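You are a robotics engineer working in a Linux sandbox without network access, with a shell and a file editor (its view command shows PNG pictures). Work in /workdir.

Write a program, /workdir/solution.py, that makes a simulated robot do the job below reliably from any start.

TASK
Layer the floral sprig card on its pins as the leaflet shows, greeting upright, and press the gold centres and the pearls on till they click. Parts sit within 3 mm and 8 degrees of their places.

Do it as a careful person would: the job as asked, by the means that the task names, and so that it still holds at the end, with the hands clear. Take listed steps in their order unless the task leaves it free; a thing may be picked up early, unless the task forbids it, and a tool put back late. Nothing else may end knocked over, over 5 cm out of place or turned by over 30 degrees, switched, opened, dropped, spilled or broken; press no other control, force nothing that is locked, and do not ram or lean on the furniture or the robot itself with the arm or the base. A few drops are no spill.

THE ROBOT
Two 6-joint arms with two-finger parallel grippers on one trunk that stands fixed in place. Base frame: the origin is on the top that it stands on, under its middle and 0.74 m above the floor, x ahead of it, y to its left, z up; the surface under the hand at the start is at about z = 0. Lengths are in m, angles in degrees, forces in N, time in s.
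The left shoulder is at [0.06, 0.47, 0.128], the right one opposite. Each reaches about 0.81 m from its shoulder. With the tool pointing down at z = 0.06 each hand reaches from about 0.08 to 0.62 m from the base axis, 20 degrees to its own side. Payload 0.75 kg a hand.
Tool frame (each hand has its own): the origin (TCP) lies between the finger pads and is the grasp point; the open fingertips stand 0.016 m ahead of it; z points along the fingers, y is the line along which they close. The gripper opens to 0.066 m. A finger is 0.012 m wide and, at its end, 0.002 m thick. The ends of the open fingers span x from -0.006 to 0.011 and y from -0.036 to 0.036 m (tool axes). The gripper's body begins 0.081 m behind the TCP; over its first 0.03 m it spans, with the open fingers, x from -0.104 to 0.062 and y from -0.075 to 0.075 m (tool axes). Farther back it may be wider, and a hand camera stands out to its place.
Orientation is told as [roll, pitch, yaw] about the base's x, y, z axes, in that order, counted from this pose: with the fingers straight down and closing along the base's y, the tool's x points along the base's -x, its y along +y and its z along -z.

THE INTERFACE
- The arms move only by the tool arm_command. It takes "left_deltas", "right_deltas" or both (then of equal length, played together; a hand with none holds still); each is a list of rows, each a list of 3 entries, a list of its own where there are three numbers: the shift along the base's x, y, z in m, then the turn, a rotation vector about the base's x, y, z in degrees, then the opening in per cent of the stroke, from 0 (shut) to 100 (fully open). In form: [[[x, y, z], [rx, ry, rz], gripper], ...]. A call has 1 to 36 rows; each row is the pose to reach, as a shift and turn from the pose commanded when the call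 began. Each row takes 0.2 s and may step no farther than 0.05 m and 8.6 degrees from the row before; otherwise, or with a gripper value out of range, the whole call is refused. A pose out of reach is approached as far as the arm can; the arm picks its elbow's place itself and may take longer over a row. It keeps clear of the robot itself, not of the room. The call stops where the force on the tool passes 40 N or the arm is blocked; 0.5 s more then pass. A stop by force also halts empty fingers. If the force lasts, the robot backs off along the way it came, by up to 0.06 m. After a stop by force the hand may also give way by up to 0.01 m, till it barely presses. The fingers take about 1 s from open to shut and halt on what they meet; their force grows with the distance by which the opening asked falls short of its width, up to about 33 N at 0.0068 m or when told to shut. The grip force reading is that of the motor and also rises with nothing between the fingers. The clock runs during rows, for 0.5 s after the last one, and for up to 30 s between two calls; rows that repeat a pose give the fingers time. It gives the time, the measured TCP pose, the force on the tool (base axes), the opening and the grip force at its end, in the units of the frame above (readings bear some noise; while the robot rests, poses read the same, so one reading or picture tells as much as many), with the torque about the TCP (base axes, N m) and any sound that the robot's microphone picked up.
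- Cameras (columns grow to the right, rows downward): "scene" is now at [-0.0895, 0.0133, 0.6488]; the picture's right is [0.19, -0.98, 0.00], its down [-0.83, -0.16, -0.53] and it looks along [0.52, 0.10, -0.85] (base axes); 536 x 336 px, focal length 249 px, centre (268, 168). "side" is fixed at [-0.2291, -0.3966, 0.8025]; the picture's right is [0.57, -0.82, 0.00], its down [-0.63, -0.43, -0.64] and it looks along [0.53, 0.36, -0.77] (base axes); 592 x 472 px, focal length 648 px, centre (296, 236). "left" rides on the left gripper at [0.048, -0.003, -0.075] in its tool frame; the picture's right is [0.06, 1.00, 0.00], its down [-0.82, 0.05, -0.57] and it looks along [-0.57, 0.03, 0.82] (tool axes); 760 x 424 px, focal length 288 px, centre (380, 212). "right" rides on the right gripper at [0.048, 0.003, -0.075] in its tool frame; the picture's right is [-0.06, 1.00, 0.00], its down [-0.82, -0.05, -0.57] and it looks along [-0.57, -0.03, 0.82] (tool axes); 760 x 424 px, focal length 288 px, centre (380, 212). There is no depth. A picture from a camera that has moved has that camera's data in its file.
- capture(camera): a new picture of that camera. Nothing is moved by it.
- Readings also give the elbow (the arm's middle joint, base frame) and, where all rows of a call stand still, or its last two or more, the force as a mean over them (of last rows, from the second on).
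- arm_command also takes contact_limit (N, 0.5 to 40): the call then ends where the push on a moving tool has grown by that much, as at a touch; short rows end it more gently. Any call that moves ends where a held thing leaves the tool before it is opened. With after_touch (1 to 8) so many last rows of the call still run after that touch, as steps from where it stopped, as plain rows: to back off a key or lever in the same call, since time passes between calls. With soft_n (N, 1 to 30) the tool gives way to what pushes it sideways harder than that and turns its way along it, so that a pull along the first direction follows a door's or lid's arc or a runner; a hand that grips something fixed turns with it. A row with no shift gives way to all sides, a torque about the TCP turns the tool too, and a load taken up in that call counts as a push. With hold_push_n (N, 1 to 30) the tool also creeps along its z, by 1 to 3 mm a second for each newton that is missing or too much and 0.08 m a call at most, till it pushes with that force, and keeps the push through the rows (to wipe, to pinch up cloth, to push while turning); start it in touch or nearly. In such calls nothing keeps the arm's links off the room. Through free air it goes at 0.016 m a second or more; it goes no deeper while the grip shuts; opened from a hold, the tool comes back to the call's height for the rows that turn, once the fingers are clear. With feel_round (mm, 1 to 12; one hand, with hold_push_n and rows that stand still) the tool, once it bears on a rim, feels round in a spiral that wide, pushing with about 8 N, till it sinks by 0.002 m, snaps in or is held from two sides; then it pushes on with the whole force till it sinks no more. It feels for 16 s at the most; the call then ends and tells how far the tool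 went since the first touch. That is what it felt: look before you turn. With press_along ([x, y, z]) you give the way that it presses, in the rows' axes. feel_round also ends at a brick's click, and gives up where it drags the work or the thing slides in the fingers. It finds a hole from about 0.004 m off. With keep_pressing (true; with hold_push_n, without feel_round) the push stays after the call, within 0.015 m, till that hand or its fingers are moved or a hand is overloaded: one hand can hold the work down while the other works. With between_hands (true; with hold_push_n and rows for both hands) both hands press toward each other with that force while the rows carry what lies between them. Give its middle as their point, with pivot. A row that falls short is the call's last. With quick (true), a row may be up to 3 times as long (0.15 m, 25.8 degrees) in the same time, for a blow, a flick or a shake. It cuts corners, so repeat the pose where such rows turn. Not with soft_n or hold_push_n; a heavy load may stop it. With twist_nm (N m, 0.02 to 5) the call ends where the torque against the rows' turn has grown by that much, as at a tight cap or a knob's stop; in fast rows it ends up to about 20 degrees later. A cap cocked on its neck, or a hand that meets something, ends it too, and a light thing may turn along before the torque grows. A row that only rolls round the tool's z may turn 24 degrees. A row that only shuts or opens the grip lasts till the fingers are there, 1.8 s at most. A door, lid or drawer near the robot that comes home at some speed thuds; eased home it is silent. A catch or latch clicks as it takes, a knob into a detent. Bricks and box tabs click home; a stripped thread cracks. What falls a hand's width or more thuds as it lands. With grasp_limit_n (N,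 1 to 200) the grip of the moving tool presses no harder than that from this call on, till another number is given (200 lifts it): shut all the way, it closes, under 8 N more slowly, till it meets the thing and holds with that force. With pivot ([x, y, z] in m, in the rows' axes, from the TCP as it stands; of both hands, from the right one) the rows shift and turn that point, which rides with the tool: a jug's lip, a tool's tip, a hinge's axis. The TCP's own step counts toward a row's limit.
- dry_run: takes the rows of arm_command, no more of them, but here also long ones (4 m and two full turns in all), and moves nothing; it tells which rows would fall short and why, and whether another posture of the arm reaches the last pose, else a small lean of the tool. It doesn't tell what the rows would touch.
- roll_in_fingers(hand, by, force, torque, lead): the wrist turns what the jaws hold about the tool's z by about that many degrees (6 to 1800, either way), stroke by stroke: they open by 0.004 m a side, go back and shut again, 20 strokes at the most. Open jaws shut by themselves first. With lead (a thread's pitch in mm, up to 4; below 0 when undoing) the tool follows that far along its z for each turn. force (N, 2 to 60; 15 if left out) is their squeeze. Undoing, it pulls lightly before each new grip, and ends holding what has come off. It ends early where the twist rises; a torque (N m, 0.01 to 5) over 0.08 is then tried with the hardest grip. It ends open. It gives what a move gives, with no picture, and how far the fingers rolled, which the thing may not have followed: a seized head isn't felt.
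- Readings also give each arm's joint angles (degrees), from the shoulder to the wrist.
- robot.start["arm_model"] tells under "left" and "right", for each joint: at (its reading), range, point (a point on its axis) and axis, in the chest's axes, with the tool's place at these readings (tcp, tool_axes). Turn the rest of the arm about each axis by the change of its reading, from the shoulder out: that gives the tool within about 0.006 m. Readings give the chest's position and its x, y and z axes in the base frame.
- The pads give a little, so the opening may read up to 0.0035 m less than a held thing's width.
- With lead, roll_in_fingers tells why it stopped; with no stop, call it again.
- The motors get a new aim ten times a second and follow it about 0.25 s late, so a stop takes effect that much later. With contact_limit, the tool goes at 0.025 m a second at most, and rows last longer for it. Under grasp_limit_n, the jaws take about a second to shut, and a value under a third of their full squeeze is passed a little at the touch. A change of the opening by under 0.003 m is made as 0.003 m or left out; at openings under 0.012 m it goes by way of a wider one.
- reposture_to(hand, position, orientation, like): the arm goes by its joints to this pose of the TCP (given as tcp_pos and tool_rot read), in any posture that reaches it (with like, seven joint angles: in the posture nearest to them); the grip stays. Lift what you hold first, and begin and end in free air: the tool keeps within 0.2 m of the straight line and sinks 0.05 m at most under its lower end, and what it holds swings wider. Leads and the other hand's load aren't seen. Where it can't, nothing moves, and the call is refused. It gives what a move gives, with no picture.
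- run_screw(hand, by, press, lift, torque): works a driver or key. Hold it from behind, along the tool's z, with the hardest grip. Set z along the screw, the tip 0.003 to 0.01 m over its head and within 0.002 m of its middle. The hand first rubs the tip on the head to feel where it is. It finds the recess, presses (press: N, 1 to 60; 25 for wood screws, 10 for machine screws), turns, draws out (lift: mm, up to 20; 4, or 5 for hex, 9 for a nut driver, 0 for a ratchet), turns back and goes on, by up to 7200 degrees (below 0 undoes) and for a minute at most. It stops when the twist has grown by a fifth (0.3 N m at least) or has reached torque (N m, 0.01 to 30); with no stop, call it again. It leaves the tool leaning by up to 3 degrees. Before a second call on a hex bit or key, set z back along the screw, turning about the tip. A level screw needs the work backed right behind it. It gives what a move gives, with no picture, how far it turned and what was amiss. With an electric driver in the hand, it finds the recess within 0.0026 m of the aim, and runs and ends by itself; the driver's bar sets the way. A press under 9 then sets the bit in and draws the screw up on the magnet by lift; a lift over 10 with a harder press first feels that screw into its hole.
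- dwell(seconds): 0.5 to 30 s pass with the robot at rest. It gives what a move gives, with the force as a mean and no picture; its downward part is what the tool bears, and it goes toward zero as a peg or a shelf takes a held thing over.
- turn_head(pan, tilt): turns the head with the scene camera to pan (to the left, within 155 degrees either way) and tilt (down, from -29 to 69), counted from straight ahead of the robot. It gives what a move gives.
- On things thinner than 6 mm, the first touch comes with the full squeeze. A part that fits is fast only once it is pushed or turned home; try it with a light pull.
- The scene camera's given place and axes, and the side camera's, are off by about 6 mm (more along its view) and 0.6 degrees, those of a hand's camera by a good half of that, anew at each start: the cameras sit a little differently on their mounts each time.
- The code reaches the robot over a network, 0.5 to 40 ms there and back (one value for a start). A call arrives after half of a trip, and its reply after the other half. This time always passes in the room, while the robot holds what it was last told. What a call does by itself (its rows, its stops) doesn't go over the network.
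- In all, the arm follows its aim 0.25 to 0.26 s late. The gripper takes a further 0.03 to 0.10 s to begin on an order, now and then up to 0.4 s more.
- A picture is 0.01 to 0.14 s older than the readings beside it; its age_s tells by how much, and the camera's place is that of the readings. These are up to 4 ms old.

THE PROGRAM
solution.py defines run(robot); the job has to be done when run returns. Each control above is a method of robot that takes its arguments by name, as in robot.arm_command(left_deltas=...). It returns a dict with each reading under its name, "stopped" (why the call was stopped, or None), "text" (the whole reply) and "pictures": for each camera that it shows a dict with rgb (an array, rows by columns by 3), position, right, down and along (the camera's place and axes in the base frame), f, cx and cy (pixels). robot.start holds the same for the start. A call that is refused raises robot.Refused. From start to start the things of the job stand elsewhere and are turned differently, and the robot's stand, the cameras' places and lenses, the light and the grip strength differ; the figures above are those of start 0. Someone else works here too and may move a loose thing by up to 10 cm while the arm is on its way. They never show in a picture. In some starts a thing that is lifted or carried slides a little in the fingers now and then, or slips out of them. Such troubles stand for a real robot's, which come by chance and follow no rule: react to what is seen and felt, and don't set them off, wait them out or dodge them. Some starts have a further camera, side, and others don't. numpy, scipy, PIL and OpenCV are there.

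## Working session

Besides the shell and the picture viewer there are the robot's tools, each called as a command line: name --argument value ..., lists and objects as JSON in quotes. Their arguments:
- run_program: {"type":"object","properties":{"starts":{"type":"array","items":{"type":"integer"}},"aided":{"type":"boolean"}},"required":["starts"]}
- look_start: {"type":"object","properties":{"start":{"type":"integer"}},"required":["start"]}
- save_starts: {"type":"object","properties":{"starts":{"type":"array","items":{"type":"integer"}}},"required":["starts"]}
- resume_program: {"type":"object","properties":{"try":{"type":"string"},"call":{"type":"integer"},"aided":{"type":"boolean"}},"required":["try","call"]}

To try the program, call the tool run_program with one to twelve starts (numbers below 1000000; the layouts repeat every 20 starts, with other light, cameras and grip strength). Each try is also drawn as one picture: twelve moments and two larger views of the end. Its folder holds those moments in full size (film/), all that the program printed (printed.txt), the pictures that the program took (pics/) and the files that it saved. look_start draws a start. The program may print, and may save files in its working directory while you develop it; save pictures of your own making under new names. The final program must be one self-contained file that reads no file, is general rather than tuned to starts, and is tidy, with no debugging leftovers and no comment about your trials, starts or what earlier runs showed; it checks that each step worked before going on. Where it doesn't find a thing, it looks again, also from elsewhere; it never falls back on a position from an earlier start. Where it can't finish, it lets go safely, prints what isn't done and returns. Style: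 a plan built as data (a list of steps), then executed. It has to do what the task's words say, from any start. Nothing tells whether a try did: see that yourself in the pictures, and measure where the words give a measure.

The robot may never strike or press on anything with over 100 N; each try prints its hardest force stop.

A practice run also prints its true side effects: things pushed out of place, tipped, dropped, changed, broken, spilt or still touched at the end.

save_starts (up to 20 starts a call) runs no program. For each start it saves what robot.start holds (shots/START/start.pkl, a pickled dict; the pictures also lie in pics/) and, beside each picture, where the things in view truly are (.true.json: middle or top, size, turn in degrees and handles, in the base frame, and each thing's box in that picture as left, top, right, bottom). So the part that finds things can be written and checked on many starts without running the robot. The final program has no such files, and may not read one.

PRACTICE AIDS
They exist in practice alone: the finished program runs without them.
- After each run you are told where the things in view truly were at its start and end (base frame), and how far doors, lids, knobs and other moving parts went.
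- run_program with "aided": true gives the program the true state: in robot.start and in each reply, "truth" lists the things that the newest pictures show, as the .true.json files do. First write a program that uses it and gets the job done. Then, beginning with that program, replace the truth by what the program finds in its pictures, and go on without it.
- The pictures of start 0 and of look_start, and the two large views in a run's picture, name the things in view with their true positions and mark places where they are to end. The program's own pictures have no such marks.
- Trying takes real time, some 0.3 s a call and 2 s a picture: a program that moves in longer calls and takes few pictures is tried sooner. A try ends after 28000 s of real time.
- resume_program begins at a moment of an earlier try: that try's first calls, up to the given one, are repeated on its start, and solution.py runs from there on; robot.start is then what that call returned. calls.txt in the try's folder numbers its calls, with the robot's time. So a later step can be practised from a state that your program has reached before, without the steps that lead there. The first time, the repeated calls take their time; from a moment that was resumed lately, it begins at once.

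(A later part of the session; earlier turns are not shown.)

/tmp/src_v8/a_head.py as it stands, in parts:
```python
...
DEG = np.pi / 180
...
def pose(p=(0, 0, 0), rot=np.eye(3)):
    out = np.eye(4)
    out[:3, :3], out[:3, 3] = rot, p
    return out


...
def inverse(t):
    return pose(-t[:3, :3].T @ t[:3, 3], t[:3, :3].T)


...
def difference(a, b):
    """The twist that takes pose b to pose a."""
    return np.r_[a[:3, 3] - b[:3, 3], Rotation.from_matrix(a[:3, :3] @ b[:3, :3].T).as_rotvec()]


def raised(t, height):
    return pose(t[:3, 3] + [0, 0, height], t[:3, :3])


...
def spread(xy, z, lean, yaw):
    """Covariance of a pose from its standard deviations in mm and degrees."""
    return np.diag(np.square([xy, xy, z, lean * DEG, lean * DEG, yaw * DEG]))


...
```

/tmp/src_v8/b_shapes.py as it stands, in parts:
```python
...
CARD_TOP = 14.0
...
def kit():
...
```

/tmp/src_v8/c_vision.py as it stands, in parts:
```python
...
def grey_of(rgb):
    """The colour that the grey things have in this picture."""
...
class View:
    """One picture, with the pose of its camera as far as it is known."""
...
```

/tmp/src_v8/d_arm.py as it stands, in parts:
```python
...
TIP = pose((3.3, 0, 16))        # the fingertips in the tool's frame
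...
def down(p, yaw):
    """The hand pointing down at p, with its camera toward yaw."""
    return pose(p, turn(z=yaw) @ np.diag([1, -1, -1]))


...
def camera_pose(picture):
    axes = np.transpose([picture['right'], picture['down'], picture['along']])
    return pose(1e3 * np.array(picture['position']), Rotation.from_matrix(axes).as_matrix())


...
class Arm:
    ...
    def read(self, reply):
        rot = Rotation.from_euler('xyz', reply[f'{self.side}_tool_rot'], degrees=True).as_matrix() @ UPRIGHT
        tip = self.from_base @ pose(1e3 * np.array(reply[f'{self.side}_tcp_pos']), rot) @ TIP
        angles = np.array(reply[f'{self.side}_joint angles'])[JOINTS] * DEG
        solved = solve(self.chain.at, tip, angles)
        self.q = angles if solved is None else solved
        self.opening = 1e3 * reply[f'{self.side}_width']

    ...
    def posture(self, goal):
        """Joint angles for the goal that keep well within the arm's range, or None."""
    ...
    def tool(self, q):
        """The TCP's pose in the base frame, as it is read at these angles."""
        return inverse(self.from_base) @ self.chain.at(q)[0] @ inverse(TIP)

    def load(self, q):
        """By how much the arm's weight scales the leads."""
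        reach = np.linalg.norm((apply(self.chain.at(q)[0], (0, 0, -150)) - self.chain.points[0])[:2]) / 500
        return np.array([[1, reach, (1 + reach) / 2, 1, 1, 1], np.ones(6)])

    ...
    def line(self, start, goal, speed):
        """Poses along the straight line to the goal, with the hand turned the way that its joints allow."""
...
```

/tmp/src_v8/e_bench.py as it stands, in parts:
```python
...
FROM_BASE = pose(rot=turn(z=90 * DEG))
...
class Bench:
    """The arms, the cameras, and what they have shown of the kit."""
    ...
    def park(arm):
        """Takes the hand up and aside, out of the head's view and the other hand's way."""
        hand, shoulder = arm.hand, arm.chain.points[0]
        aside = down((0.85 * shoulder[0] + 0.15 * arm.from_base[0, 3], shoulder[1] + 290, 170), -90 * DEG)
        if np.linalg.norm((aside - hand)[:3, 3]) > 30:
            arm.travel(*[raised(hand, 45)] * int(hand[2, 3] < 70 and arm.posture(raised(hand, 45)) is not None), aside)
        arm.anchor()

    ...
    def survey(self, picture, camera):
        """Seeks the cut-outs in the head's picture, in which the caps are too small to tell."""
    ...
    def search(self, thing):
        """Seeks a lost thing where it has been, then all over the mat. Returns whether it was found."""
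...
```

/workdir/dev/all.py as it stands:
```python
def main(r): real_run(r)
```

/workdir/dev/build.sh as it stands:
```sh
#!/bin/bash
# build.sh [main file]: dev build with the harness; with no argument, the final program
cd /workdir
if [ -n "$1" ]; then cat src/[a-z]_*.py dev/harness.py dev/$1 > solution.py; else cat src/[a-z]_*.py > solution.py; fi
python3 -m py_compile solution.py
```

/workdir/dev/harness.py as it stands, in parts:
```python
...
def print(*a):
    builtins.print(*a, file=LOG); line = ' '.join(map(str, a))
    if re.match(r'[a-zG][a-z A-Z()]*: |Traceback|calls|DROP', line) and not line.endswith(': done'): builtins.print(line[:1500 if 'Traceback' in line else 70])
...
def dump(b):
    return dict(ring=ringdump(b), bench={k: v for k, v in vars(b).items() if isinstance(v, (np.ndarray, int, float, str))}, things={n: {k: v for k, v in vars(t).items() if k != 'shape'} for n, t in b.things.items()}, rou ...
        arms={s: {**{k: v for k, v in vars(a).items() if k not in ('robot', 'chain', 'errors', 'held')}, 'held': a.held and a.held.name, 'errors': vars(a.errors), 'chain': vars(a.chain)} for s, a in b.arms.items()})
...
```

```bash
cd /workdir; sed -n 405,450p runs/038_start49/log.txt | cut -c1-260; sed -n 630,650p runs/038_start49/calls.txt | cut -c1-200; ls runs/038_start49
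```

```text
   call 621 ['heard: snap']
  push 8 [-40.99 -42.1   33.31] [-0.5  0.1 -0.2] [ 1.72  0.76 10.9 ] True
  push 0 [-40.67 -42.01  33.32] [ 0.  -0.1 -0.1] [-7.92 -0.72  1.  ] True
  settle True xy [0.  0.3 1.1] z [6.  4.8 0.6] rot [ 0.   0.1 -0.1] F [-5.  0. -5.]
PLACED pearl 2 [0.2 0.3 1.1] 0.4 truth [([50.0, 102.0, 15.0], 0.0, 0, [0.009, 0.021])]
pearl (left pin): done
CHECKPOINT 625 step 16 clock 767.5
 grasp pearl 1 right at [ 49.5 103.2   9. ] yaw -23 lean 0 width 11.8
  look 151 call 627 r at [ 49. 104.  47.] innov [0.02 0.32 0.24] hits 432 / 539
   examine pearl 1 True 68 68 moved [-0.1 -0.1  0. ] to [ 49.3 102.8   9. ] [-0.  -0.  -2.8]
  look 152 call 630 r at [ 51. 103.  17.] innov [ 0.   -0.08  0.24] hits 221 / 281
  settle True xy [1.6 0.7] z [-4.5  0.3] rot [ 0.3 -0.1  0.1] F [ 2. -1.  4.]
  squeezed (20, 5.300000000000001) opening 10.9 pinch 20.3
  settle True xy [0.  1.4 1.6] z [8.  3.6 0.9] rot [-0.1  0.   0. ] F [-9.  4. -5.]
  look 153 call 637 r at [ 52. 101.  38.] innov [-0.18 -0.04 -0.15] hits 345 / 441 grip [0.23 0.06 2.21] is [ 52.51 100.73  36.06] [ 0.7 -0.6 -2.8] 22 35
   call 638 ["right hand out of reach, approached as far as the arm can: row 25 (row 25: the arm would meet the robot's body; short by 0.01 m and 0.0 degrees)"]
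  look 154 call 639 r at [ 40. -41.  49.] innov [0.15 0.33 0.03] hits 669 / 726 grip [0.18 0.02 2.18] is [ 40.23 -41.01  46.83] [ -1.   -0.3 100.4] 33 34
   call 641 ["right hand out of reach, approached as far as the arm can: row 2 (row 2: the arm would meet the robot's body; short by 0.009 m and 2.0 degrees)"]
   call 643 ["right hand out of reach, approached as far as the arm can: row 2 (row 2: the arm would meet the robot's body; short by 0.008 m and 2.0 degrees)"]
  settle False xy [ 0.9  3.9  8.8  6.9 11.9 14.3 15.5] z [-14.8  -7.6  -7.7  -7.4  -7.7  -8.   -8.3] rot [0.9 4.8 0.1] F [ 8. -1. -3.]
  look 155 call 646 r at [ 55. -45.  43.] innov [-0.12 -0.2   0.13] hits 560 / 607 grip [0.17 0.   2.17] is [ 55.2  -44.68  40.44] [-4.5  1.6 99.8] 32 34
  settle False xy [15.6 17.2 23.2 24.9 26.1 27.4 29.1] z [ -8.4 -20.8 -18.8 -18.5 -18.8 -19.  -19.1] rot [2.3 7.  0.5] F [ 1. -1.  1.]
  look 156 call 653 r at [ 69. -47.  53.] innov [ 0.32  0.31 -0.12] hits 605 / 654 grip [0.11 0.02 2.15] is [ 68.86 -46.62  51.  ] [-6.   3.2 99.1] 31 34
  settle False xy [29.3 34.  36.1 39.  41.6 44.1 46.9] z [-19.  -17.8 -18.3 -18.  -18.5 -18.6 -18.6] rot [ 3.1 11.4  1.3] F [-9.  2.  1.]
  look 157 call 660 r at [ 86. -49.  53.] innov [-0.1  -0.2   0.12] hits 453 / 482 grip [0.14 0.01 2.14] is [ 86.26 -49.35  50.69] [-9.8  4.7 98.2] 32 34
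  settle False xy [46.9 49.  50.7 52.9 54.4 55.  58.1] z [-18.7 -19.6 -20.4 -20.9 -21.7 -22.  -21.9] rot [ 4.5 14.   1.5] F [-7.  1.  0.]
  look 158 call 667 r at [ 96. -53.  56.] innov [ 0.02  0.11 -0.21] hits 364 / 385 grip [ 0.14 -0.01  2.13] is [ 96.8  -53.52  53.73] [-12.2   6.4  97.7] 31 34
  settle False xy [58.1 56.  57.2 58.6 60.  61.6 63.7] z [-21.7 -24.  -25.5 -26.2 -26.7 -27.2 -27.2] rot [ 4.7 15.7  2.1] F [-12.   1.  -0.]
  look 159 call 674 r at [102. -55.  61.] innov [ 0.1  -0.03 -0.18] hits 353 / 369 grip [ 0.14 -0.01  2.11] is [102.29 -55.37  59.08] [-14.    6.7  97. ] 33 34
  settle False xy [63.7 64.8 65.5 66.7 68.9 70.3 71.7] z [-27.1 -27.5 -27.8 -28.5 -28.7 -29.4 -29.9] rot [ 5.3 17.6  2.4] F [-6.  0. -2.]
  look 160 call 681 r at [109. -57.  64.] innov [-0.06  0.05 -0.11] hits 326 / 341 grip [ 0.16 -0.03  2.1 ] is [109.92 -57.46  61.82] [-15.7   7.5  96.5] 32 34
  look 161 call 683 r at [124. -60.  39.] innov [-0.33  0.09  0.82] hits 140 / 143 grip [ 0.15 -0.01  2.04] is [125.   -59.69  37.18] [-22.9   9.1  95.4] 33 34
  look 162 call 685 r at [135. -61.  36.] innov [ 0.07 -0.08 -0.27] hits 78 / 81 grip [0.17 0.01 1.96] is [136.41 -61.14  34.14] [-27.1   9.9  94.6] 33 34
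  look 163 call 687 r at [146. -63.  35.] innov [ 0.89 -0.01 -0.72] hits 75 / 76 grip [0.18 0.05 1.91] is [146.67 -63.17  33.62] [-30.7  10.8  93.9] 33 34
  look 164 call 689 r at [155. -65.  34.] innov [-0.28 -0.1   0.  ] hits 65 / 68 grip [0.28 0.05 1.83] is [156.01 -64.96  32.31] [-34.3  11.5  92.9] 32 34
  look 165 call 691 r at [165. -67.  32.] innov [ 0.01 -0.01  0.09] hits 58 / 60 grip [0.33 0.08 1.75] is [165.79 -66.77  31.05] [-38.3  11.9  92.2] 32 34
pearl (right pin): it missed its pins
  TROUBLE truth [([163.0, -66.0, 35.0], 94.0, 39, [0.025, 0.045])]
CHECKPOINT 691 step 16 clock 848.8
  look 166 call 692 r at [165. -67.  32.] innov [ 0.02  0.06 -0.05] hits 58 / 60 grip [0.39 0.06 1.67] is [165.76 -66.64  31.05] [-38.4  11.8  92.4] 32 34
  settle False xy [0.  6.4 8.  6.9 9.4 6.6 7.4] z [ 11.7  -6.2  -9.8 -20.2 -28.2 -37.6 -47.5] rot [0.3 1.5 0.7] F [11. -2. -1.]
CHECKPOINT 698 step 16 clock 854.5
  look 167 call 701 r at [ 51. -43.  47.] innov [ 0.19  0.5  -0.22] hits 594 / 672 grip [0.44 0.06 1.62] is [ 51.35 -43.26  45.2 ] [ -0.4   1.7 -80.5] 32 34
  settle False xy [11.5  6.9  7.7  8.1  7.6  7.6  7.6] z [-13.2 -10.5 -10.3 -11.8 -12.7 -12.6 -12.7] rot [-1.2 -1.1  1.1] F [11. -2. -1.]
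  look 168 call 708 r at [ 47. -44.  46.] innov [-0.17 -0.07  0.08] hits 587 / 686 grip [0.48 0.04 1.48] is [ 46.95 -44.67  44.97] [ -1.3   1.6 -81.1] 30 34
  settle False xy [7.5 6.  7.2 8.9 8.2 8.2 7.7] z [-13.  -13.1 -11.9 -11.4 -11.9 -11.8 -11.6] rot [-1.4 -1.   1.2] F [ 5. -0. -1.]
630 775.9 s capture
631 777.5 s arm_command
632 778.8 s arm_command
633 780.1 s arm_command
634 781.0 s arm_command
635 782.0 s arm_command
636 783.1 s arm_command
637 783.1 s capture
638 788.8 s arm_command
639 788.8 s capture
640 790.6 s arm_command
641 791.5 s arm_command
642 793.0 s arm_command
643 793.9 s arm_command
644 795.4 s arm_command
645 797.0 s arm_command
646 797.0 s capture
647 798.6 s arm_command
648 800.1 s arm_command
649 801.7 s arm_command
650 803.3 s arm_command
calls.txt
ck_116.pkl
ck_152.pkl
ck_180.pkl
ck_213.pkl
ck_241.pkl
ck_279.pkl
ck_29.pkl
ck_315.pkl
ck_342.pkl
ck_389.pkl
ck_420.pkl
ck_467.pkl
ck_512.pkl
ck_555.pkl
ck_588.pkl
ck_625.pkl
ck_691.pkl
ck_698.pkl
ck_753.pkl
ck_76.pkl
ck_762.pkl
ck_776.pkl
ck_787.pkl
ck_793.pkl
ck_800.pkl
ck_806.pkl
ck_813.pkl
ck_819.pkl
ck_826.pkl
ck_832.pkl
ck_839.pkl
ck_845.pkl
ck_852.pkl
ck_858.pkl
ck_865.pkl
ck_871.pkl
ck_878.pkl
ck_884.pkl
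ck_892.pkl
ck_898.pkl
ck_905.pkl
ck_911.pkl
ck_918.pkl
ck_924.pkl
ck_931.pkl
ck_937.pkl
data.pkl
film
film.png
log.txt
pics
printed.txt
solution.py
```

```bash
cd /workdir; cat > dev/body.py <<'EOF'
def main(r):
    out = []
    b = Bench(r)
    for side, arm in b.arms.items():
        b.park(arm)
    for side, arm in b.arms.items():
        sg = np.sign(arm.chain.points[0, 0])
        for X in (-80, -40, 0, 40, 80, 130, 200):
            for yaw in range(0, 360, 30):
                poses = [down((sg * X, y, 35), yaw * DEG) for y in np.arange(260, -1, -10)]
                q = arm.posture(poses[0])
                if q is None: continue
                way = arm.line(arm.hand, poses[0], 150)
                way = [way[i] for i in np.linspace(0, len(way) - 1, 6).astype(int)]
                start = arm.tool(arm.order)
                rows = []
                for p in way + poses[1:]:
                    d = difference(inverse(arm.from_base) @ p @ inverse(TIP), start)
                    rows.append([(d[:3] / 1e3).tolist(), (d[3:] / DEG).tolist(), 60])
                try:
                    rep = r.r.dry_run(**{f'{side}_deltas': rows})
                    out.append((side, sg * X, yaw, rep['text'], {k: v for k, v in rep.items() if k != 'text'}))
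                except r.Refused as e:
                    out.append((side, sg * X, yaw, 'REFUSED ' + str(e), {}))
    pickle.dump(out, open('body.pkl', 'wb'))
    builtins.print(out[0]); builtins.print(out[3])
EOF
dev/build.sh body.py
```

```text
(no output)
```

run_program --starts '[49]'

```text
start 49: the program ran to its end; ended at 9 s after 158 calls; force stops 0; side effects: none; picture: runs/039_start49/film.png
truly, at the start (base frame, m): inked panel middle [0.148, 0.22, 0.024], turned -90.0 degrees; sprig stem middle [0.275, 0.223, 0.023], turned -90.0 degrees; leaf pair middle [0.293, -0.305, 0.022], turned -90.0 degrees; large pink blossom middle [0.205, -0.227, 0.026], turned -90.0 degrees; small pink blossom middle [0.117, -0.156, 0.025], turned -90.0 degrees; leaf pair middle [0.205, -0.305, 0.022], turned -90.0 degrees; large orange blossom middle [0.117, -0.227, 0.026], turned -90.0 degrees; small orange blossom middle [0.293, -0.156, 0.025], turned -90.0 degrees; leaf pair middle [0.117, -0.305, 0.022], turned -90.0 degrees; large yellow blossom middle [0.293, -0.227, 0.026], turned -90.0 degrees; small yellow blossom middle [0.205, -0.156, 0.025], turned -90.0 degrees; greeting banner middle [0.316, -0.01, 0.025], turned -90.0 degrees; gold flower centre middle [0.318, -0.093, 0.016], turned 10.0 degrees; gold flower centre middle [0.26, 0.04, 0.016], turned -90.0 degrees; gold flower centre middle [0.326, 0.094, 0.016], turned -4.0 degrees; white pearl middle [0.26, -0.06, 0.015], turned -90.0 degrees
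truly, at the end (base frame, m): inked panel middle [0.148, 0.22, 0.024], turned -90.0 degrees; sprig stem middle [0.275, 0.223, 0.023], turned -90.0 degrees; leaf pair middle [0.293, -0.305, 0.022], turned -90.0 degrees; large pink blossom middle [0.205, -0.227, 0.026], turned -90.0 degrees; small pink blossom middle [0.117, -0.156, 0.025], turned -90.0 degrees; leaf pair middle [0.205, -0.305, 0.022], turned -90.0 degrees; large orange blossom middle [0.117, -0.227, 0.026], turned -90.0 degrees; small orange blossom middle [0.293, -0.156, 0.025], turned -90.0 degrees; leaf pair middle [0.117, -0.305, 0.022], turned -90.0 degrees; large yellow blossom middle [0.293, -0.227, 0.026], turned -90.0 degrees; small yellow blossom middle [0.205, -0.156, 0.025], turned -90.0 degrees; greeting banner middle [0.316, -0.01, 0.025], turned -90.0 degrees; gold flower centre middle [0.318, -0.093, 0.016], turned 10.0 degrees; gold flower centre middle [0.26, 0.04, 0.016], turned -90.0 degrees; gold flower centre middle [0.326, 0.094, 0.016], turned -4.0 degrees; white pearl middle [0.26, -0.06, 0.015], turned -90.0 degrees
('left', 80.0, 0, 'left hand would fall short: row 23, 24, 25, 26, 27, 28, 29, 30, 31, 32 (row 23: joint 6 at its end (1 is at the shoulder); short by 0.009 m and 1.0 degrees; no clear posture reaches the last pose from here; it does with the tool turned by [0.0, 15.0, 0.0] degrees about the base axes)', {'stopped': None, 'left hand would fall short': 'row 23, 24, 25, 26, 27, 28, 29, 30, 31, 32 (row 23: joint 6 at its end (1 is at the shoulder); short by 0.009 m and 1.0 degrees; no clear posture reaches the last pose from here; it does with the tool turned by [0.0, 15.0, 0.0] degrees about the base axes)', 'pictures': {}})
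('left', 80.0, 120, "left hand would fall short: row 28, 29, 30, 31, 32 (row 28: the arm would meet the robot's body; short by 0.01 m and 0.0 degrees; no clear posture reaches the last pose from here)", {'stopped': None, 'left hand would fall short': "row 28, 29, 30, 31, 32 (row 28: the arm would meet the robot's body; short by 0.01 m and 0.0 degrees; no clear posture reaches the last pose from here)", 'pictures': {}})
calls 4 pics 0 real 29 cpu 2
```

```bash
cd /workdir; cat > /tmp/b.py <<'EOF'
import pickle,re,numpy as np
out=pickle.load(open('runs/039_start49/body.pkl','rb'))
tab={}
for side,X,yaw,text,_ in out:
    m=re.search(r'\(row (\d+): ([^;]*)',text)
    if not m: s='  ok'
    else:
        y=260-10*(int(m[1])-6); why=m[2]
        s=f"{y:3d}{'B' if 'body' in why else 'j' if 'joint' in why else '?'}"
        if s[-1]=='?': print(why)
    tab[side,X,yaw]=s
for side in ('left','right'):
    print(side, ' '.join(f'{y:4d}' for y in range(0,360,30)))
    for X in sorted({k[1] for k in tab if k[0]==side}):
        print(f'{X:5.0f}',' '.join(tab.get((side,X,y),'   -') for y in range(0,360,30)))
EOF
python3 /tmp/b.py; python3 - <<'EOF'
import pickle,glob,json
for s in range(20):
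    try:
        f=glob.glob(f'/workdir/shots/{s}/pics/*scene*.true.json')[0]
    except IndexError: continue
    t=json.load(open(f))
    t=t if isinstance(t,list) else t.get('things')
    p=[x for x in t if x['name']=='inked panel']
    print(s, p and (round(p[0]['centre'][0]+0.01,3), round(p[0]['centre'][1]-0.23,3)))
EOF
```

```text
left    0   30   60   90  120  150  180  210  240  270  300  330
 -200  70j    - 260j   ok   ok   ok   ok   ok   ok   ok   ok   ok
 -130  70j    - 260j   ok   ok   ok   0B   ok   ok   ok   ok   ok
  -80  70j    - 260j  40B  80B  70B  20B  50B  40B  40B  10B   ok
  -40  80j    - 260j  90B 100B  50B  80B  80B  70B  50B  50B  50B
   -0  90B    - 260j 110B  70B  90B  90B  80B  60B  60B  60B  80B
   40  80j    - 260j  90B  80B  80B  80B  50B  50B  50B  70B  80B
   80  90j    - 260j  40B  40B  30B   0B   0B  10B  40B  40B  50B
right    0   30   60   90  120  150  180  210  240  270  300  330
  -80   0B   0B  40B 260j 260j    -  90j  50B  40B  40B  10B   0B
  -40  80B  80B  80B 260j 260j    -  80j  80B  70B  50B  50B  50B
    0  90B  90B  70B 260j 260j    -  90B  80B  60B  60B  60B  80B
   40  80B  50B 100B 260j 260j    -  80j  40B  50B  50B  70B  80B
   80  20B  70B  80B 260j 260j    -  70j   ok  10B  40B  40B  50B
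  130   0B   ok   ok 260j 260j    -  70j   ok   ok   ok   ok   ok
  200   ok   ok   ok 260j 260j    -  70j   ok   ok   ok   ok   ok
0 (0.208, -0.01)
1 (0.208, -0.01)
2 (0.258, 0.04)
3 (0.208, -0.01)
4 (0.258, 0.04)
5 (0.308, -0.01)
6 (0.208, -0.01)
7 (0.258, 0.04)
8 (0.158, -0.01)
9 (0.158, -0.01)
10 (0.258, -0.01)
11 (0.208, -0.01)
12 (0.208, -0.01)
13 (0.208, -0.01)
14 (0.208, -0.01)
15 (0.258, 0.04)
16 (0.208, -0.01)
17 (0.208, -0.01)
18 (0.208, -0.01)
19 (0.208, -0.01)
```

```bash
cd /workdir; head -60 runs/038_start50/log.txt | cut -c1-420; grep -n "^[a-zG][a-z A-Z()]*: \|locate" runs/038_start50/log.txt | cut -c1-200 | head -40
```

```text
  look 0 call 11 l at [-25. -10.  87.] innov [-5.34  3.71 -2.62] hits 167 / 185
  look 1 call 13 l at [-59.  -0.  61.] innov [-0.07 -0.09  0.19] hits 220 / 224
  look 2 call 15 l at [-169.   41.   75.] innov [-0.74 -0.15  0.18] hits 149 / 171
  look 3 call 17 l at [-150.  133.  125.] innov [0.1  0.21 0.14] hits 71 / 74
   examine leaves 1 False 0 0 moved [0. 0. 0.] to [-254.3  129.2   21. ] [ 0.   0.  21.1]
   examine leaves 2 False 0 0 moved [0. 0. 0.] to [-254.3  129.2   21. ] [ 0.   0.  21.1]
   examine leaves 3 False 0 0 moved [0. 0. 0.] to [-254.3  129.2   21. ] [ 0.   0.  21.1]
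   examine stem True 240 245 moved [ 0.4 -0.5 -0. ] to [-230.6  137.1   21. ] [ 0.  -0.   0.1]
   examine centre 1 True 74 74 moved [ 2.3 -0.8  0. ] to [-51.  102.4   9. ] [ 0.  -0.  -2.9]
   examine pearl 1 True 61 70 moved [0.7 0.3 0. ] to [-94.6 153.5   9. ] [ 0.   0.  -2.9]
   examine pearl 2 True 57 72 moved [ 0.7 -0.7  0. ] to [ 29.4 137.5   9. ] [ 0.   0.  -2.9]
  look 4 call 23 r at [21. -7. 90.] innov [ 2.92  4.17 -1.2 ] hits 148 / 167
  look 5 call 25 r at [59.  0. 62.] innov [0.11 0.98 0.39] hits 224 / 229
   examine large yellow True 64 65 moved [-1.2 -0.3 -0. ] to [216.3 135.2  21. ] [ 0.   0.  -0.1]
   examine small pink True 61 65 moved [-1.8  3.6  0. ] to [145.2 -40.9  21. ] [-0.  0.  0.]
   examine small yellow True 65 65 moved [-0.3  1.8  0. ] to [145.2  47.3  21. ] [ 0.  0. -0.]
  look 6 call 27 r at [169.  43.  74.] innov [-0.34  1.36 -0.26] hits 338 / 363
  look 7 call 29 r at [151. 131. 125.] innov [-0.11 -0.54  0.61] hits 136 / 140
   examine large orange False 0 0 moved [0. 0. 0.] to [145.6 136.1  21. ] [  0.    0.  -22.2]
   examine leaves 1 True 90 96 moved [ 0.6  0.3 -0. ] to [296.2 135.4  21. ] [-0.   0.   0.1]
   examine centre 2 True 62 74 moved [-1.5 -0.2  0. ] to [38.  94.9  9. ] [ 0.  -0.  -2.9]
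   examine centre 3 True 72 72 moved [-0.5  0.9  0. ] to [100.1 134.    9. ] [-0.   0.  -2.9]
map {'card': [0.0, 0.0], 'mat': [0.0, 50.0], 'panel': [-231.0, -12.0], 'banner': [0.0, 150.0], 'large pink': [218.0, 46.0], 'large orange': None, 'large yellow': [216.0, 135.0], 'small pink': [145.0, -41.0], 'small orange': [219.0, -42.0], 'small yellow': [145.0, 47.0], 'leaves 1': [296.0, 135.0], 'leaves 2': None, 'leaves 3': None, 'stem': [-231.0, 137.0], 'centre 1': [-51.0, 102.0], 'centre 2': [38.0, 95.0], 'centr
CHECKPOINT 29 step 0 clock 45.5
  look 8 call 32 l at [-200.  -24.  114.] innov [ 0.73 -0.3  -0.34] hits 103 / 104
   examine panel True 137 137 moved [ 0.8  2.2 -0. ] to [-230.    -9.8   23. ] [-0.  -0.  -0.1]
  look 9 call 35 r at [-111.  -10.   84.] innov [ 0.32 -0.19 -0.49] hits 170 / 173
  look 10 call 37 r at [-152.  -10.   50.] innov [0.02 0.36 0.38] hits 134 / 134
  look 11 call 39 r at [-154.  -10.   31.] innov [ 0.04  0.04 -0.42] hits 116 / 118
  settle True xy [2.6 1.4 0.2] z [-3.3  3.   0.6] rot [ 0.1 -0.5 -0. ] F [-11.   5.  -6.]
  squeezed (20,) opening 0.8 pinch 33.1
  look 12 call 50 l at [-45. -13. 124.] innov [ 0.03 -0.3  -0.27] hits 203 / 259 grip [ 0.75 -1.04 73.25] is [-6.66  0.6  71.45] [ -0.4 -20.1   0.1] 138 181
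  settle True xy [3.  1.6 0.7] z [-11.1  -5.   -1.3] rot [-0.1  0.6  0. ] F [ 1. -2.  2.]
  look 13 call 53 l at [-44. -13. 124.] innov [0.21 0.03 0.29] hits 244 / 317 grip [ 0.42 -0.16 73.82] is [-5.33  1.14 62.2 ] [  1.5 -20.2  -0.7] 163 196
  settle True xy [2.5 0.6 0.6] z [-9.   1.  -0.3] rot [-0.1  1.2  0.4] F [-1.  1.  1.]
  look 14 call 56 l at [-44. -13. 124.] innov [ 0.71 -0.1   0.04] hits 283 / 369 grip [ 0.33 -0.64 73.49] is [-3.19  0.73 54.09] [  0.7 -21.5  -0.6] 171 208
  settle True xy [0.7 0.3] z [ 0.1 -0.4] rot [-0.4  1.2  0.2] F [-0. -1. -1.]
  look 15 call 58 l at [-44. -13. 124.] innov [-0.04 -0.03  0.11] hits 265 / 335 grip [ 0.35 -0.41 73.67] is [-3.98  0.22 54.69] [  0.9 -21.4  -0.6] 167 209
  look 16 call 60 l at [-43. -13. 124.] innov [ 0.38 -0.01 -0.09] hits 287 / 330 grip [ 0.52 -0.8  73.5 ] is [-3.47 -0.74 50.55] [  0.4 -21.6  -0.3] 167 203
  settle False xy [0.7 0.5 1.6 0.3 0.5] z [-5.8 -5.4 -5.2 -3.8 -2.2] rot [-0.5  1.2  0.2] F [ 2. -1.  6.]
  look 17 call 65 l at [-43. -13. 124.] innov [-0.02  0.02  0.13] hits 288 / 336 grip [ 0.28 -0.07 73.48] is [-3.71  0.29 47.76] [  0.6 -21.3  -0.4] 167 209
panel: it missed its pin
  TROUBLE truth [([-4.0, 0.0, 49.0], 0.0, 21, [0.018, 0.08])]
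CHECKPOINT 65 step 0 clock 100.5
CHECKPOINT 65 step 0 clock 100.5
  look 18 call 68 l at [-48. -12. 123.] innov [-0.56  0.   -0.63] hits 207 / 244 grip [ 0.37 -1.01 73.32] is [-2.8   1.71 71.02] [ -0.3 -20.2  -0.3] 149 179
  settle True xy [1.3 1.1] z [-10.6   0.6] rot [ 0.5  0.9 -0.2] F [ 3. -2.  2.]
  look 19 call 70 l at [-48. -12. 123.] innov [-0.18 -0.04  0.02] hits 228 / 304 grip [ 0.28 -1.02 73.37] is [-2.89  0.85 59.83] [  0.7 -20.6   0.1] 158 196
  settle True xy [0.4 0.1] z [-6.3 -0.5] rot [ 0.7  0.5 -0.2] F [ 2. -1.  1.]
  look 20 call 72 l at [-48. -12. 123.] innov [-0.13  0.02  0.1 ] hits 248 / 323 grip [ 0.27 -1.26 73.32] is [-3.03  0.84 54.01] [ -0.4 -20.7   0.2] 162 203
  settle True xy [0.3] z [-0.3] rot [ 0.7  0.5 -0.1] F [ 2. -1.  1.]
  look 21 call 73 l at [-48. -12. 123.] innov [-0.03 -0.01  0.04] hits 242 / 324 grip [ 0.29 -1.23 73.34] is [-3.06  0.82 54.03] [ -0.4 -20.7   0.2] 159 203
  look 22 call 75 l at [-49. -12. 124.] innov [-0.55  0.11  0.23] hits 269 / 322 grip [ 0.04 -0.82 73.6 ] is [-2.88 -0.1  48.37] [ -1.3 -21.1   0.6] 151 199
  settle True xy [0.5 1.5 0.9] z [-3.8 -3.1 -0.4] rot [ 0.4  0.9 -0.3] F [ 2. -1. -1.]
  look 23 call 78 l at [-49. -12. 124.] innov [-0.21  0.1   0.14] hits 271 / 329 grip [ 0.06  0.   73.6 ] is [-2.83  1.03 45.89] [ -0.2 -21.3   0.3] 154 206
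   examine centre 2 True 75 76 moved [0.1 0.4 0. ] to [38.1 95.3  9. ] [ 0.  -0.  -2.9]
  look 24 call 84 l at [ 1. -5. 74.] innov [-0.46  0.01 -0.63] hits 170 / 224
   examine panel True 72 79 moved [ 0.2 -0.5 -0.6] to [ 0.2 -0.5 13.7] [ 0.   0.2 -0.1]
PLACED panel [ 0.2 -0.5 -0.6] -0.1 truth [([0.0, 0.0, 15.0], 0.0, 0, [0.014, 0.016])]
panel: done
42:panel: it missed its pin
60:panel: done
82:stem: done
105:leaves (pink pin): done
115:   locate leaves 2 [302.  45.] True [295.7  47.5  21.2] up [0. 0. 1.] yaw -180 (1.0, 0.1) truth [([-43.0, 4.0, 20.0], 108.0, 0, [0.019, 0.022]), ([295.0, 47.0, 22.0], 0.0, 0, [0.021, 0.024]), ([29
134:leaves (orange pin): done
146:   locate leaves 3 [302. -43.] True [295.5 -40.4  21.1] up [0. 0. 1.] yaw 0 (1.0, 0.1) truth [([-43.0, 4.0, 20.0], 108.0, 0, [0.019, 0.022]), ([2.0, 20.0, 20.0], 262.0, 0, [0.019, 0.022]), ([295.0
168:leaves (yellow pin): done
191:large pink (pink pin): done
198:   locate large orange [144. 138.] False truth [([217.0, -41.0, 26.0], 0.0, 0, [0.021, 0.031])] cpu 13
204:large orange (orange pin): it was not found
212:   locate large orange [144. 138.] False truth [([217.0, -41.0, 26.0], 0.0, 0, [0.021, 0.031])] cpu 13
218:large orange (orange pin): it was not found
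219:Gave up: large orange (orange pin) failed 2 times. Not done: large orange (orange pin), large yellow (yellow pin), small pink (pink pin), small orange (orange pin), small yellow (yellow pin), cent
```

```bash
cd /workdir; cat > /tmp/s.py <<'EOF'
import glob,re,numpy as np
res=[]
for f in glob.glob('runs/0[23]*/log.txt'):
    for i,l in enumerate(open(f)):
        m=re.match(r'  settle (\w+) xy \[(.*?)\] z \[(.*?)\]',l)
        if m:
            xy=np.array(m[2].split(),float); z=np.array(m[3].split(),float); g=np.hypot(xy,z)
            res.append(((g-np.minimum.accumulate(g)).max(),f,i,m[1]))
res.sort(reverse=True)
print(len(res))
import collections
c=collections.Counter()
for r in res:
    if r[0]<4: break
    c[r[1]]+=1
    if c[r[1]]<3: print(round(r[0],1),*r[1:])
EOF
python3 /tmp/s.py; cat dev/t_scene.py
```

```text
3198
55.9 runs/038_start49/log.txt 555 False
53.7 runs/038_start49/log.txt 489 False
5.7 runs/029_start23/log.txt 278 False
5.5 runs/038_start51/log.txt 202 True
5.0 runs/038_start56/log.txt 170 True
4.1 runs/030_start44/log.txt 220 True
import sys,pickle,json,time; sys.path.insert(0,'/workdir/dev')
exec(''.join(open(f'/workdir/src/{n}.py').read() for n in ('a_head','b_shapes','c_vision')))
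from ld import sheet
np.set_printoptions(precision=2,suppress=True,linewidth=200)
def cam(p): return pose(1e3*np.array(p['position']),Rotation.from_matrix(np.array([p['right'],p['down'],p['along']]).T).as_matrix())
for s in range(20):
    t0=time.time()
    st=pickle.load(open(f'/workdir/shots/{s}/start.pkl','rb')); p=st['pictures']['scene']; K=kit()
    tr=json.load(open(f'/workdir/shots/{s}/pics/000_scene.true.json'))['things']
    c=[x['centre'] for x in tr if x['name']=='inked panel'][0]; Wt=inverse(pose([c[0]*1e3+10,c[1]*1e3-230,0],turn(z=-90*DEG)))
    W=pose(rot=turn(z=90*DEG)); v=View(p,grey_of(p['rgb']),W@cam(p))
    sh,where=spot(v,K['card'],np.array([0,280.]),(350,250),CARD_TOP)
    W=inverse(raised(where,-CARD_TOP))@W; v.camera=W@cam(p)
    K['card'].pose=pose([0,0,CARD_TOP]); K['card'].doubt=spread(0,0,0,0); K['mat'].pose=pose([0,50,0]); K['mat'].doubt=spread(10,0,0,2)
    tw,d,m=align(v,[K['card'],K['mat']],spread(15,5,.6,4),np.zeros(3),(16,10,6,4,3,3))
    0 and print(s,round(sh,2),(W@inverse(Wt))[:2,3],round(heading(W@inverse(Wt))/DEG,1),tw[:3],tw[3:]/DEG,K['mat'].pose[:2,3],list(m.values()))
    out=[]; area=np.zeros_like(v.free); fill(area,v.project(at_height(K['mat'].shape.rim[:,:2]+K['mat'].pose[:2,3],25))); fill(area,v.cover(K['mat'].shape,K['mat'].pose));fill(area,v.project(np.array([[-100,-75,14],[100,-75,14],[100,75,14],[-100,75,14]])),0); v.free*=area
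    done=[]
    for t in list(K.values())[2:]:
        sh,where=spot(v,t,K['mat'].pose[:3,3],(340,140),t.rest,done)
        if sh>.1:
            t.pose=where; done.append(t); P=np.array([apply(Wt,np.array(x['centre'])*1e3)[:2] for x in tr]); e=np.linalg.norm(P-where[:2,3]+([2,20] if t.name=='stem' else 0),axis=1).min()
            out.append(f"{t.name[0]+t.name.split()[-1][0]}:{sh:.2f}/{e:.0f}/{heading(where)/DEG:.0f}")
    print('   ',' '.join(out),'MISSING',[t.name for t in K.values() if t.pose is None],round(time.time()-t0,1))
```

```bash
cd /workdir; ls runs/038_start50/pics | head; cat dev/lib.py; cat dev/show.py | head -40; python3 - <<'EOF'
import cv2,glob
f=sorted(glob.glob('/workdir/runs/038_start50/pics/*scene*.png'))
print(f)
im=cv2.imread(f[-1]); cv2.imwrite('/workdir/v/s.png',cv2.resize(im,None,fx=2.5,fy=2.5,interpolation=cv2.INTER_CUBIC))
EOF
```

```text
000_left.json
000_left.png
000_right.json
000_right.png
000_scene.json
000_scene.png
000_side.json
000_side.png
007_scene.json
007_scene.png
import sys,pickle,json,time,glob,os; sys.path.insert(0,'/workdir/dev')
exec(compile(''.join(open(f).read() for f in sorted(glob.glob('/workdir/src/[a-y]_*.py'))),'/tmp/all.py','exec')); open('/tmp/all.py','w').write(''.join(open(f).read() for f in sorted(glob.glob('/workdir/src/[a-y]_*.py'))))
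from ld import sheet,load,plot
np.set_printoptions(precision=2,suppress=True,linewidth=220,legacy='1.25')
def draw(view,things,zoom=1):
    im=view.rgb.copy(); im[view.free<.5]*=np.array([1,1,1.6]); im=cv2.resize(np.clip(im,0,255).astype(np.uint8),None,fx=zoom,fy=zoom,interpolation=cv2.INTER_CUBIC)
    for t in things:
        if t.pose is None: continue
        for p in view.project(apply(t.pose,t.shape.outline(view.eye(t.pose))[0])):
            if abs(p).max()<2000: cv2.circle(im,tuple(np.round(((p+.5)*zoom-.5)*16).astype(int)),10,(0,255,255),-1,cv2.LINE_AA,4)
    return im
exec(open('/workdir/dev/lib.py').read())
def mkview(st,after=True):
    pic={**st['pic'],'rgb':cv2.imdecode(st['pic']['rgb'],1)}
    hand=st['after'] if after else st['hand']
    v=View(pic,st['grey'],hand@st['mount']); v.hide_fingers(hand,st['opening'])
    v.balance(BARE_MAT); T=kit()
    for n,t in T.items():
        if n in st['things']:
            t.pose=st['things_after'][n] if after else st['things'][n][0]; t.doubt=st['things'][n][1]; t.placed=st['things'][n][2]
    if st['held']: T[st['held']].pose=hand@(st['grip_after'] if after else st['grip'])
    if st['held']: t=T[st['held']]; t.shape=t.shape.gripped(unit(st['grip_after'][1,:3]*[1,1,0]),st.get('squash',1))
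    if st.get('ring'): T['ring']=Thing('ring','ink',Ink(*st['ring'][0]),PANEL_TOP,*st['ring'][1:])
    for side,(h,held,grip,w) in st.get('other_after',{}).items():
        if side!=st['side'] and held: T[held].pose=h@grip
    return v,T
if __name__=='__main__':
    looks,moves=load(sys.argv[1]); ims=[]
    opts=dict(a.split('=') for a in sys.argv[2:] if '=' in a); z=float(opts.get('z',1)); crop=eval(opts.get('crop','None'))
    for k in [int(a) for a in sys.argv[2:] if '=' not in a]:
        v,T=mkview(looks[k])
        if opts.get('raw'): v.free[:]=1; T={}
        im=draw(v,T.values(),z)
        if not opts.get('raw'):
            for p in PINS.values():
                px=v.project(np.array([p]))[0]
                if abs(px).max()<2000: cv2.circle(im,tuple(np.round(((px+.5)*z-.5)*16).astype(int)),24,(0,0,255),-1,cv2.LINE_AA,4)
        if crop: im=im[int(crop[1]*z):int(crop[3]*z),int(crop[0]*z):int(crop[2]*z)].copy()
        cv2.putText(im,str(k),(5,22),0,.8,(255,0,0),2); ims.append(im)
    sheet(ims,'s',int(opts.get('cols',2)),rot=False)
['/workdir/runs/038_start50/pics/000_scene.png', '/workdir/runs/038_start50/pics/007_scene.png']
```

View /workdir/v/s.png

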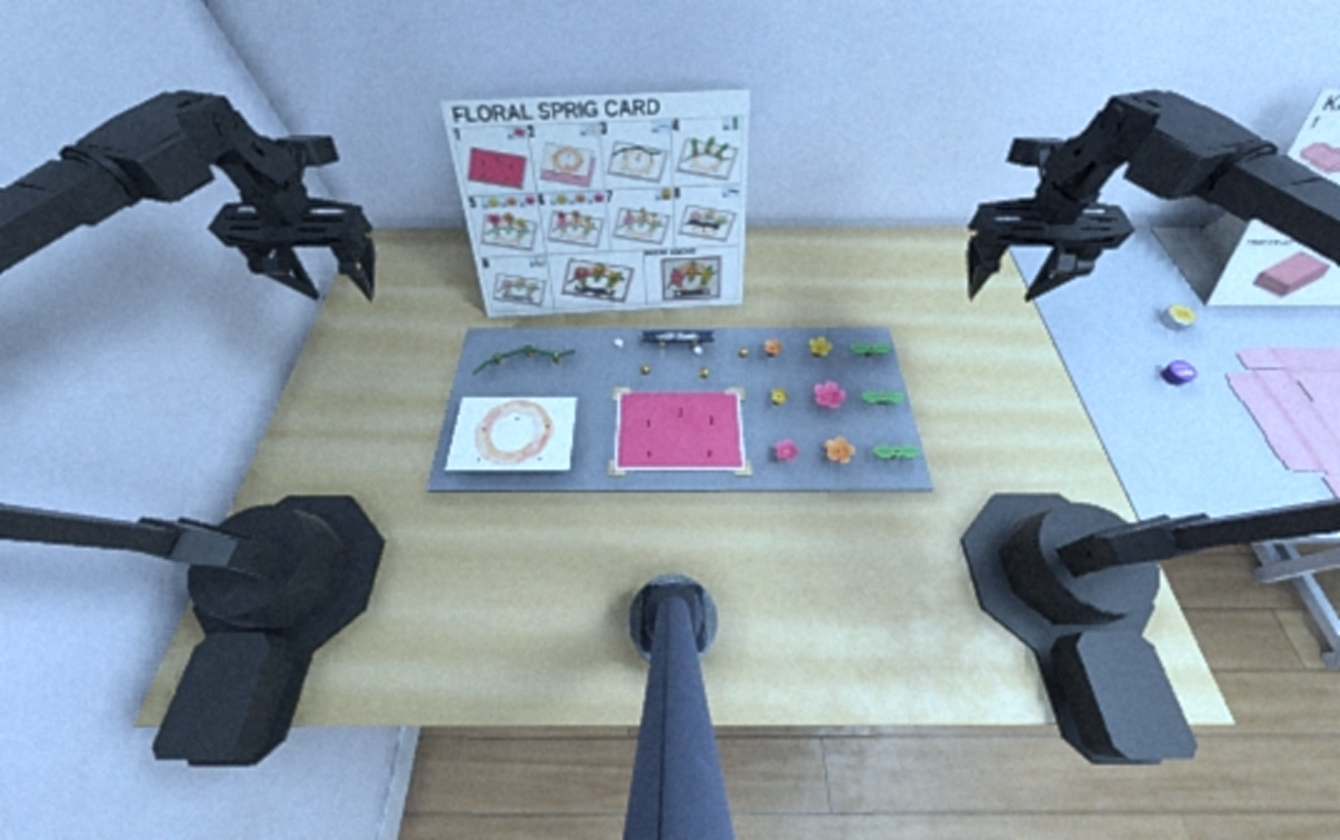

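```bash
cd /workdir; cat runs/038_start50/pics/007_scene.json | head -30 | tr -d '\n ' ; echo; cat > dev/t_survey.py <<'EOF'
exec(open('/workdir/dev/lib.py').read())
TRUE={'panel':(-230,-10),'banner':(0,158),'large pink':(217,47),'large orange':(217,-41),'large yellow':(217,135),'small pink':(146,-41),'small orange':(146,135),'small yellow':(146,47),'stem':(-231,137)}
SC=[]
_spot=spot
def spot(*a,**k):
    o=_spot(*a,**k); SC.append(o[0]); return o
for f in sorted(glob.glob('/workdir/runs/0[23][089]_*/pics/00[3-9]_scene.png')):
    j=json.load(open(f[:-3]+'json')); rgb=cv2.imread(f)[...,::-1].copy()
    p=dict(rgb=rgb,position=j['position'],right=j['right'],down=j['down'],along=j['along'],f=j['f'],cx=j['cx'],cy=j['cy'])
    b=Bench.__new__(Bench); b.things=kit(); b.card,b.mat,b.panel=(b.things[n] for n in('card','mat','panel')); b.rough=set(); b.arms={}
    view=View(p,grey_of(rgb),FROM_BASE@camera_pose(p))
    sc,where=spot(view,b.card,np.array([0,300]),(350,250),CARD_TOP); fb=inverse(raised(where,-CARD_TOP))@FROM_BASE
    b.card.pose,b.card.doubt=pose((0,0,CARD_TOP)),spread(0,0,0,0); b.mat.pose,b.mat.doubt=pose((0,50,0)),spread(10,0,0,2)
    SC.clear(); b.survey(p,fb@camera_pose(p))
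    bad=[n for n,t in b.things.items() if isinstance(t.shape,Flat) and n not in('card','mat') and (t.pose is None or (np.hypot(*(t.pose[:2,3]-TRUE[n]))>14 if n in TRUE else abs(t.pose[0,3]-295)>14))]
    print(f.split('/')[3],round(sc,2),grey_of(rgb)[:2],np.array(SC),bad)
EOF
python3 dev/t_survey.py
```

```text
{"position":[-0.0904,0.0002,0.6464],"right":[0.0021,-1.0,0.0],"down":[-0.8663,-0.0018,-0.4996],"along":[0.4996,0.001,-0.8663],"f":203.5,"cx":268.0,"cy":168.0,"age_s":0.027}
028_start22 0.86 [0.07 0.  ] [0.79 0.62 0.6  0.4  0.42 0.62 0.33 0.36 0.59 0.57 0.55 0.31] []
028_start23 0.91 [0.07 0.  ] [0.83 0.59 0.62 0.45 0.44 0.63 0.36 0.38 0.61 0.57 0.55 0.4 ] []
028_start24 0.89 [0.05 0.02] [0.75 0.58 0.57 0.42 0.41 0.59 0.34 0.35 0.56 0.54 0.52 0.21] []
028_start26 0.85 [0.01 0.05] [0.78 0.5  0.59 0.44 0.4  0.58 0.35 0.3  0.55 0.51 0.49 0.18] []
028_start29 0.89 [0.04 0.03] [0.77 0.61 0.61 0.47 0.44 0.63 0.37 0.38 0.61 0.58 0.56 0.27] []
028_start30 0.92 [0.01 0.04] [0.83 0.65 0.59 0.4  0.41 0.59 0.35 0.34 0.57 0.55 0.53 0.3 ] []
028_start32 0.9 [0.01 0.04] [0.84 0.59 0.64 0.46 0.46 0.65 0.38 0.42 0.63 0.62 0.59 0.36] []
028_start34 0.86 [0.01 0.05] [0.79 0.56 0.6  0.45 0.42 0.61 0.39 0.37 0.59 0.57 0.54 0.22] []
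028_start35 0.89 [0.05 0.03] [0.85 0.55 0.6  0.42 0.46 0.65 0.37 0.41 0.64 0.62 0.61 0.31] []
028_start36 0.89 [0.06 0.03] [0.79 0.6  0.63 0.48 0.47 0.65 0.41 0.42 0.66 0.64 0.6  0.32] []
029_start22 0.85 [0.07 0.  ] [0.78 0.63 0.6  0.41 0.41 0.62 0.34 0.36 0.59 0.57 0.55 0.3 ] []
029_start23 0.9 [0.07 0.  ] [0.81 0.61 0.62 0.45 0.44 0.63 0.37 0.38 0.6  0.58 0.56 0.39] []
029_start26 0.86 [0.01 0.05] [0.76 0.53 0.58 0.43 0.4  0.58 0.35 0.33 0.56 0.52 0.48 0.16] []
029_start29 0.9 [0.04 0.03] [0.8  0.61 0.62 0.46 0.44 0.63 0.38 0.37 0.62 0.58 0.56 0.3 ] []
029_start32 0.9 [0.01 0.04] [0.84 0.59 0.64 0.47 0.46 0.64 0.4  0.42 0.63 0.61 0.58 0.36] []
029_start35 0.89 [0.05 0.03] [0.85 0.56 0.61 0.42 0.45 0.65 0.36 0.42 0.65 0.62 0.6  0.31] []
030_start37 0.91 [0.08 0.01] [0.79 0.6  0.6  0.42 0.43 0.61 0.37 0.38 0.58 0.56 0.54 0.35] []
030_start38 0.9 [0.02 0.05] [0.85 0.58 0.61 0.46 0.46 0.63 0.38 0.41 0.63 0.61 0.58 0.3 ] []
030_start39 0.9 [0.03 0.04] [0.85 0.59 0.61 0.44 0.45 0.61 0.39 0.38 0.59 0.58 0.55 0.28] []
030_start40 0.91 [0.07 0.01] [0.85 0.6  0.62 0.44 0.46 0.63 0.39 0.4  0.62 0.6  0.58 0.37] []
030_start41 0.87 [0.04 0.03] [0.83 0.61 0.59 0.42 0.42 0.6  0.34 0.35 0.56 0.53 0.5  0.29] []
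030_start42 0.93 [0.05 0.05] [0.85 0.6  0.6  0.37 0.41 0.61 0.32 0.37 0.58 0.56 0.55 0.33] []
030_start43 0.89 [0.03 0.04] [0.81 0.58 0.65 0.47 0.46 0.66 0.39 0.43 0.65 0.63 0.6  0.37] []
030_start44 0.9 [0.04 0.05] [0.8  0.61 0.61 0.42 0.42 0.63 0.33 0.37 0.59 0.57 0.55 0.33] []
030_start45 0.88 [ 0.09 -0.04] [0.81 0.6  0.6  0.43 0.42 0.61 0.33 0.36 0.58 0.56 0.53 0.29] []
030_start46 0.91 [0.05 0.04] [0.82 0.61 0.62 0.46 0.44 0.62 0.37 0.4  0.6  0.58 0.56 0.33] []
030_start47 0.88 [0.03 0.05] [0.86 0.59 0.6  0.42 0.42 0.61 0.35 0.35 0.59 0.58 0.54 0.23] []
030_start48 0.83 [0.01 0.05] [0.76 0.57 0.58 0.42 0.39 0.58 0.34 0.33 0.56 0.53 0.51 0.17] []
038_start49 0.92 [0.06 0.03] [0.85 0.65 0.63 0.43 0.44 0.64 0.37 0.38 0.61 0.58 0.55 0.37] []
038_start50 0.57 [-0.05 -0.07] [0.85 0.51 0.27 0.08 0.23 0.21 0.15 0.15 0.   0.   0.   0.  ] ['large orange', 'small orange', 'leaves 1', 'leaves 2', 'leaves 3', 'stem']
038_start51 0.84 [0.04 0.04] [0.82 0.58 0.58 0.43 0.39 0.59 0.36 0.36 0.57 0.54 0.51 0.25] []
038_start52 0.91 [0.01 0.02] [0.82 0.59 0.63 0.47 0.46 0.64 0.4  0.41 0.63 0.6  0.56 0.39] []
038_start53 0.87 [0.04 0.02] [0.76 0.6  0.6  0.45 0.42 0.61 0.35 0.38 0.59 0.55 0.54 0.28] []
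038_start54 0.89 [ 0.08 -0.01] [0.77 0.59 0.6  0.46 0.43 0.61 0.37 0.39 0.6  0.57 0.55 0.33] []
038_start55 0.88 [ 0.11 -0.01] [0.78 0.59 0.56 0.38 0.38 0.57 0.29 0.32 0.55 0.51 0.5  0.24] []
038_start56 0.87 [0.01 0.06] [0.81 0.58 0.62 0.44 0.43 0.62 0.36 0.39 0.6  0.56 0.55 0.32] []
038_start57 0.87 [0.01 0.06] [0.78 0.58 0.6  0.42 0.41 0.6  0.37 0.35 0.57 0.54 0.52 0.27] []
038_start62 0.86 [0.04 0.03] [0.82 0.6  0.61 0.43 0.43 0.63 0.35 0.37 0.61 0.58 0.57 0.25] []
038_start64 0.88 [0.07 0.02] [0.79 0.55 0.57 0.38 0.4  0.58 0.29 0.33 0.56 0.54 0.53 0.23] []
038_start67 0.88 [-0.02  0.07] [0.8  0.6  0.61 0.43 0.46 0.63 0.36 0.4  0.64 0.61 0.59 0.27] []
```

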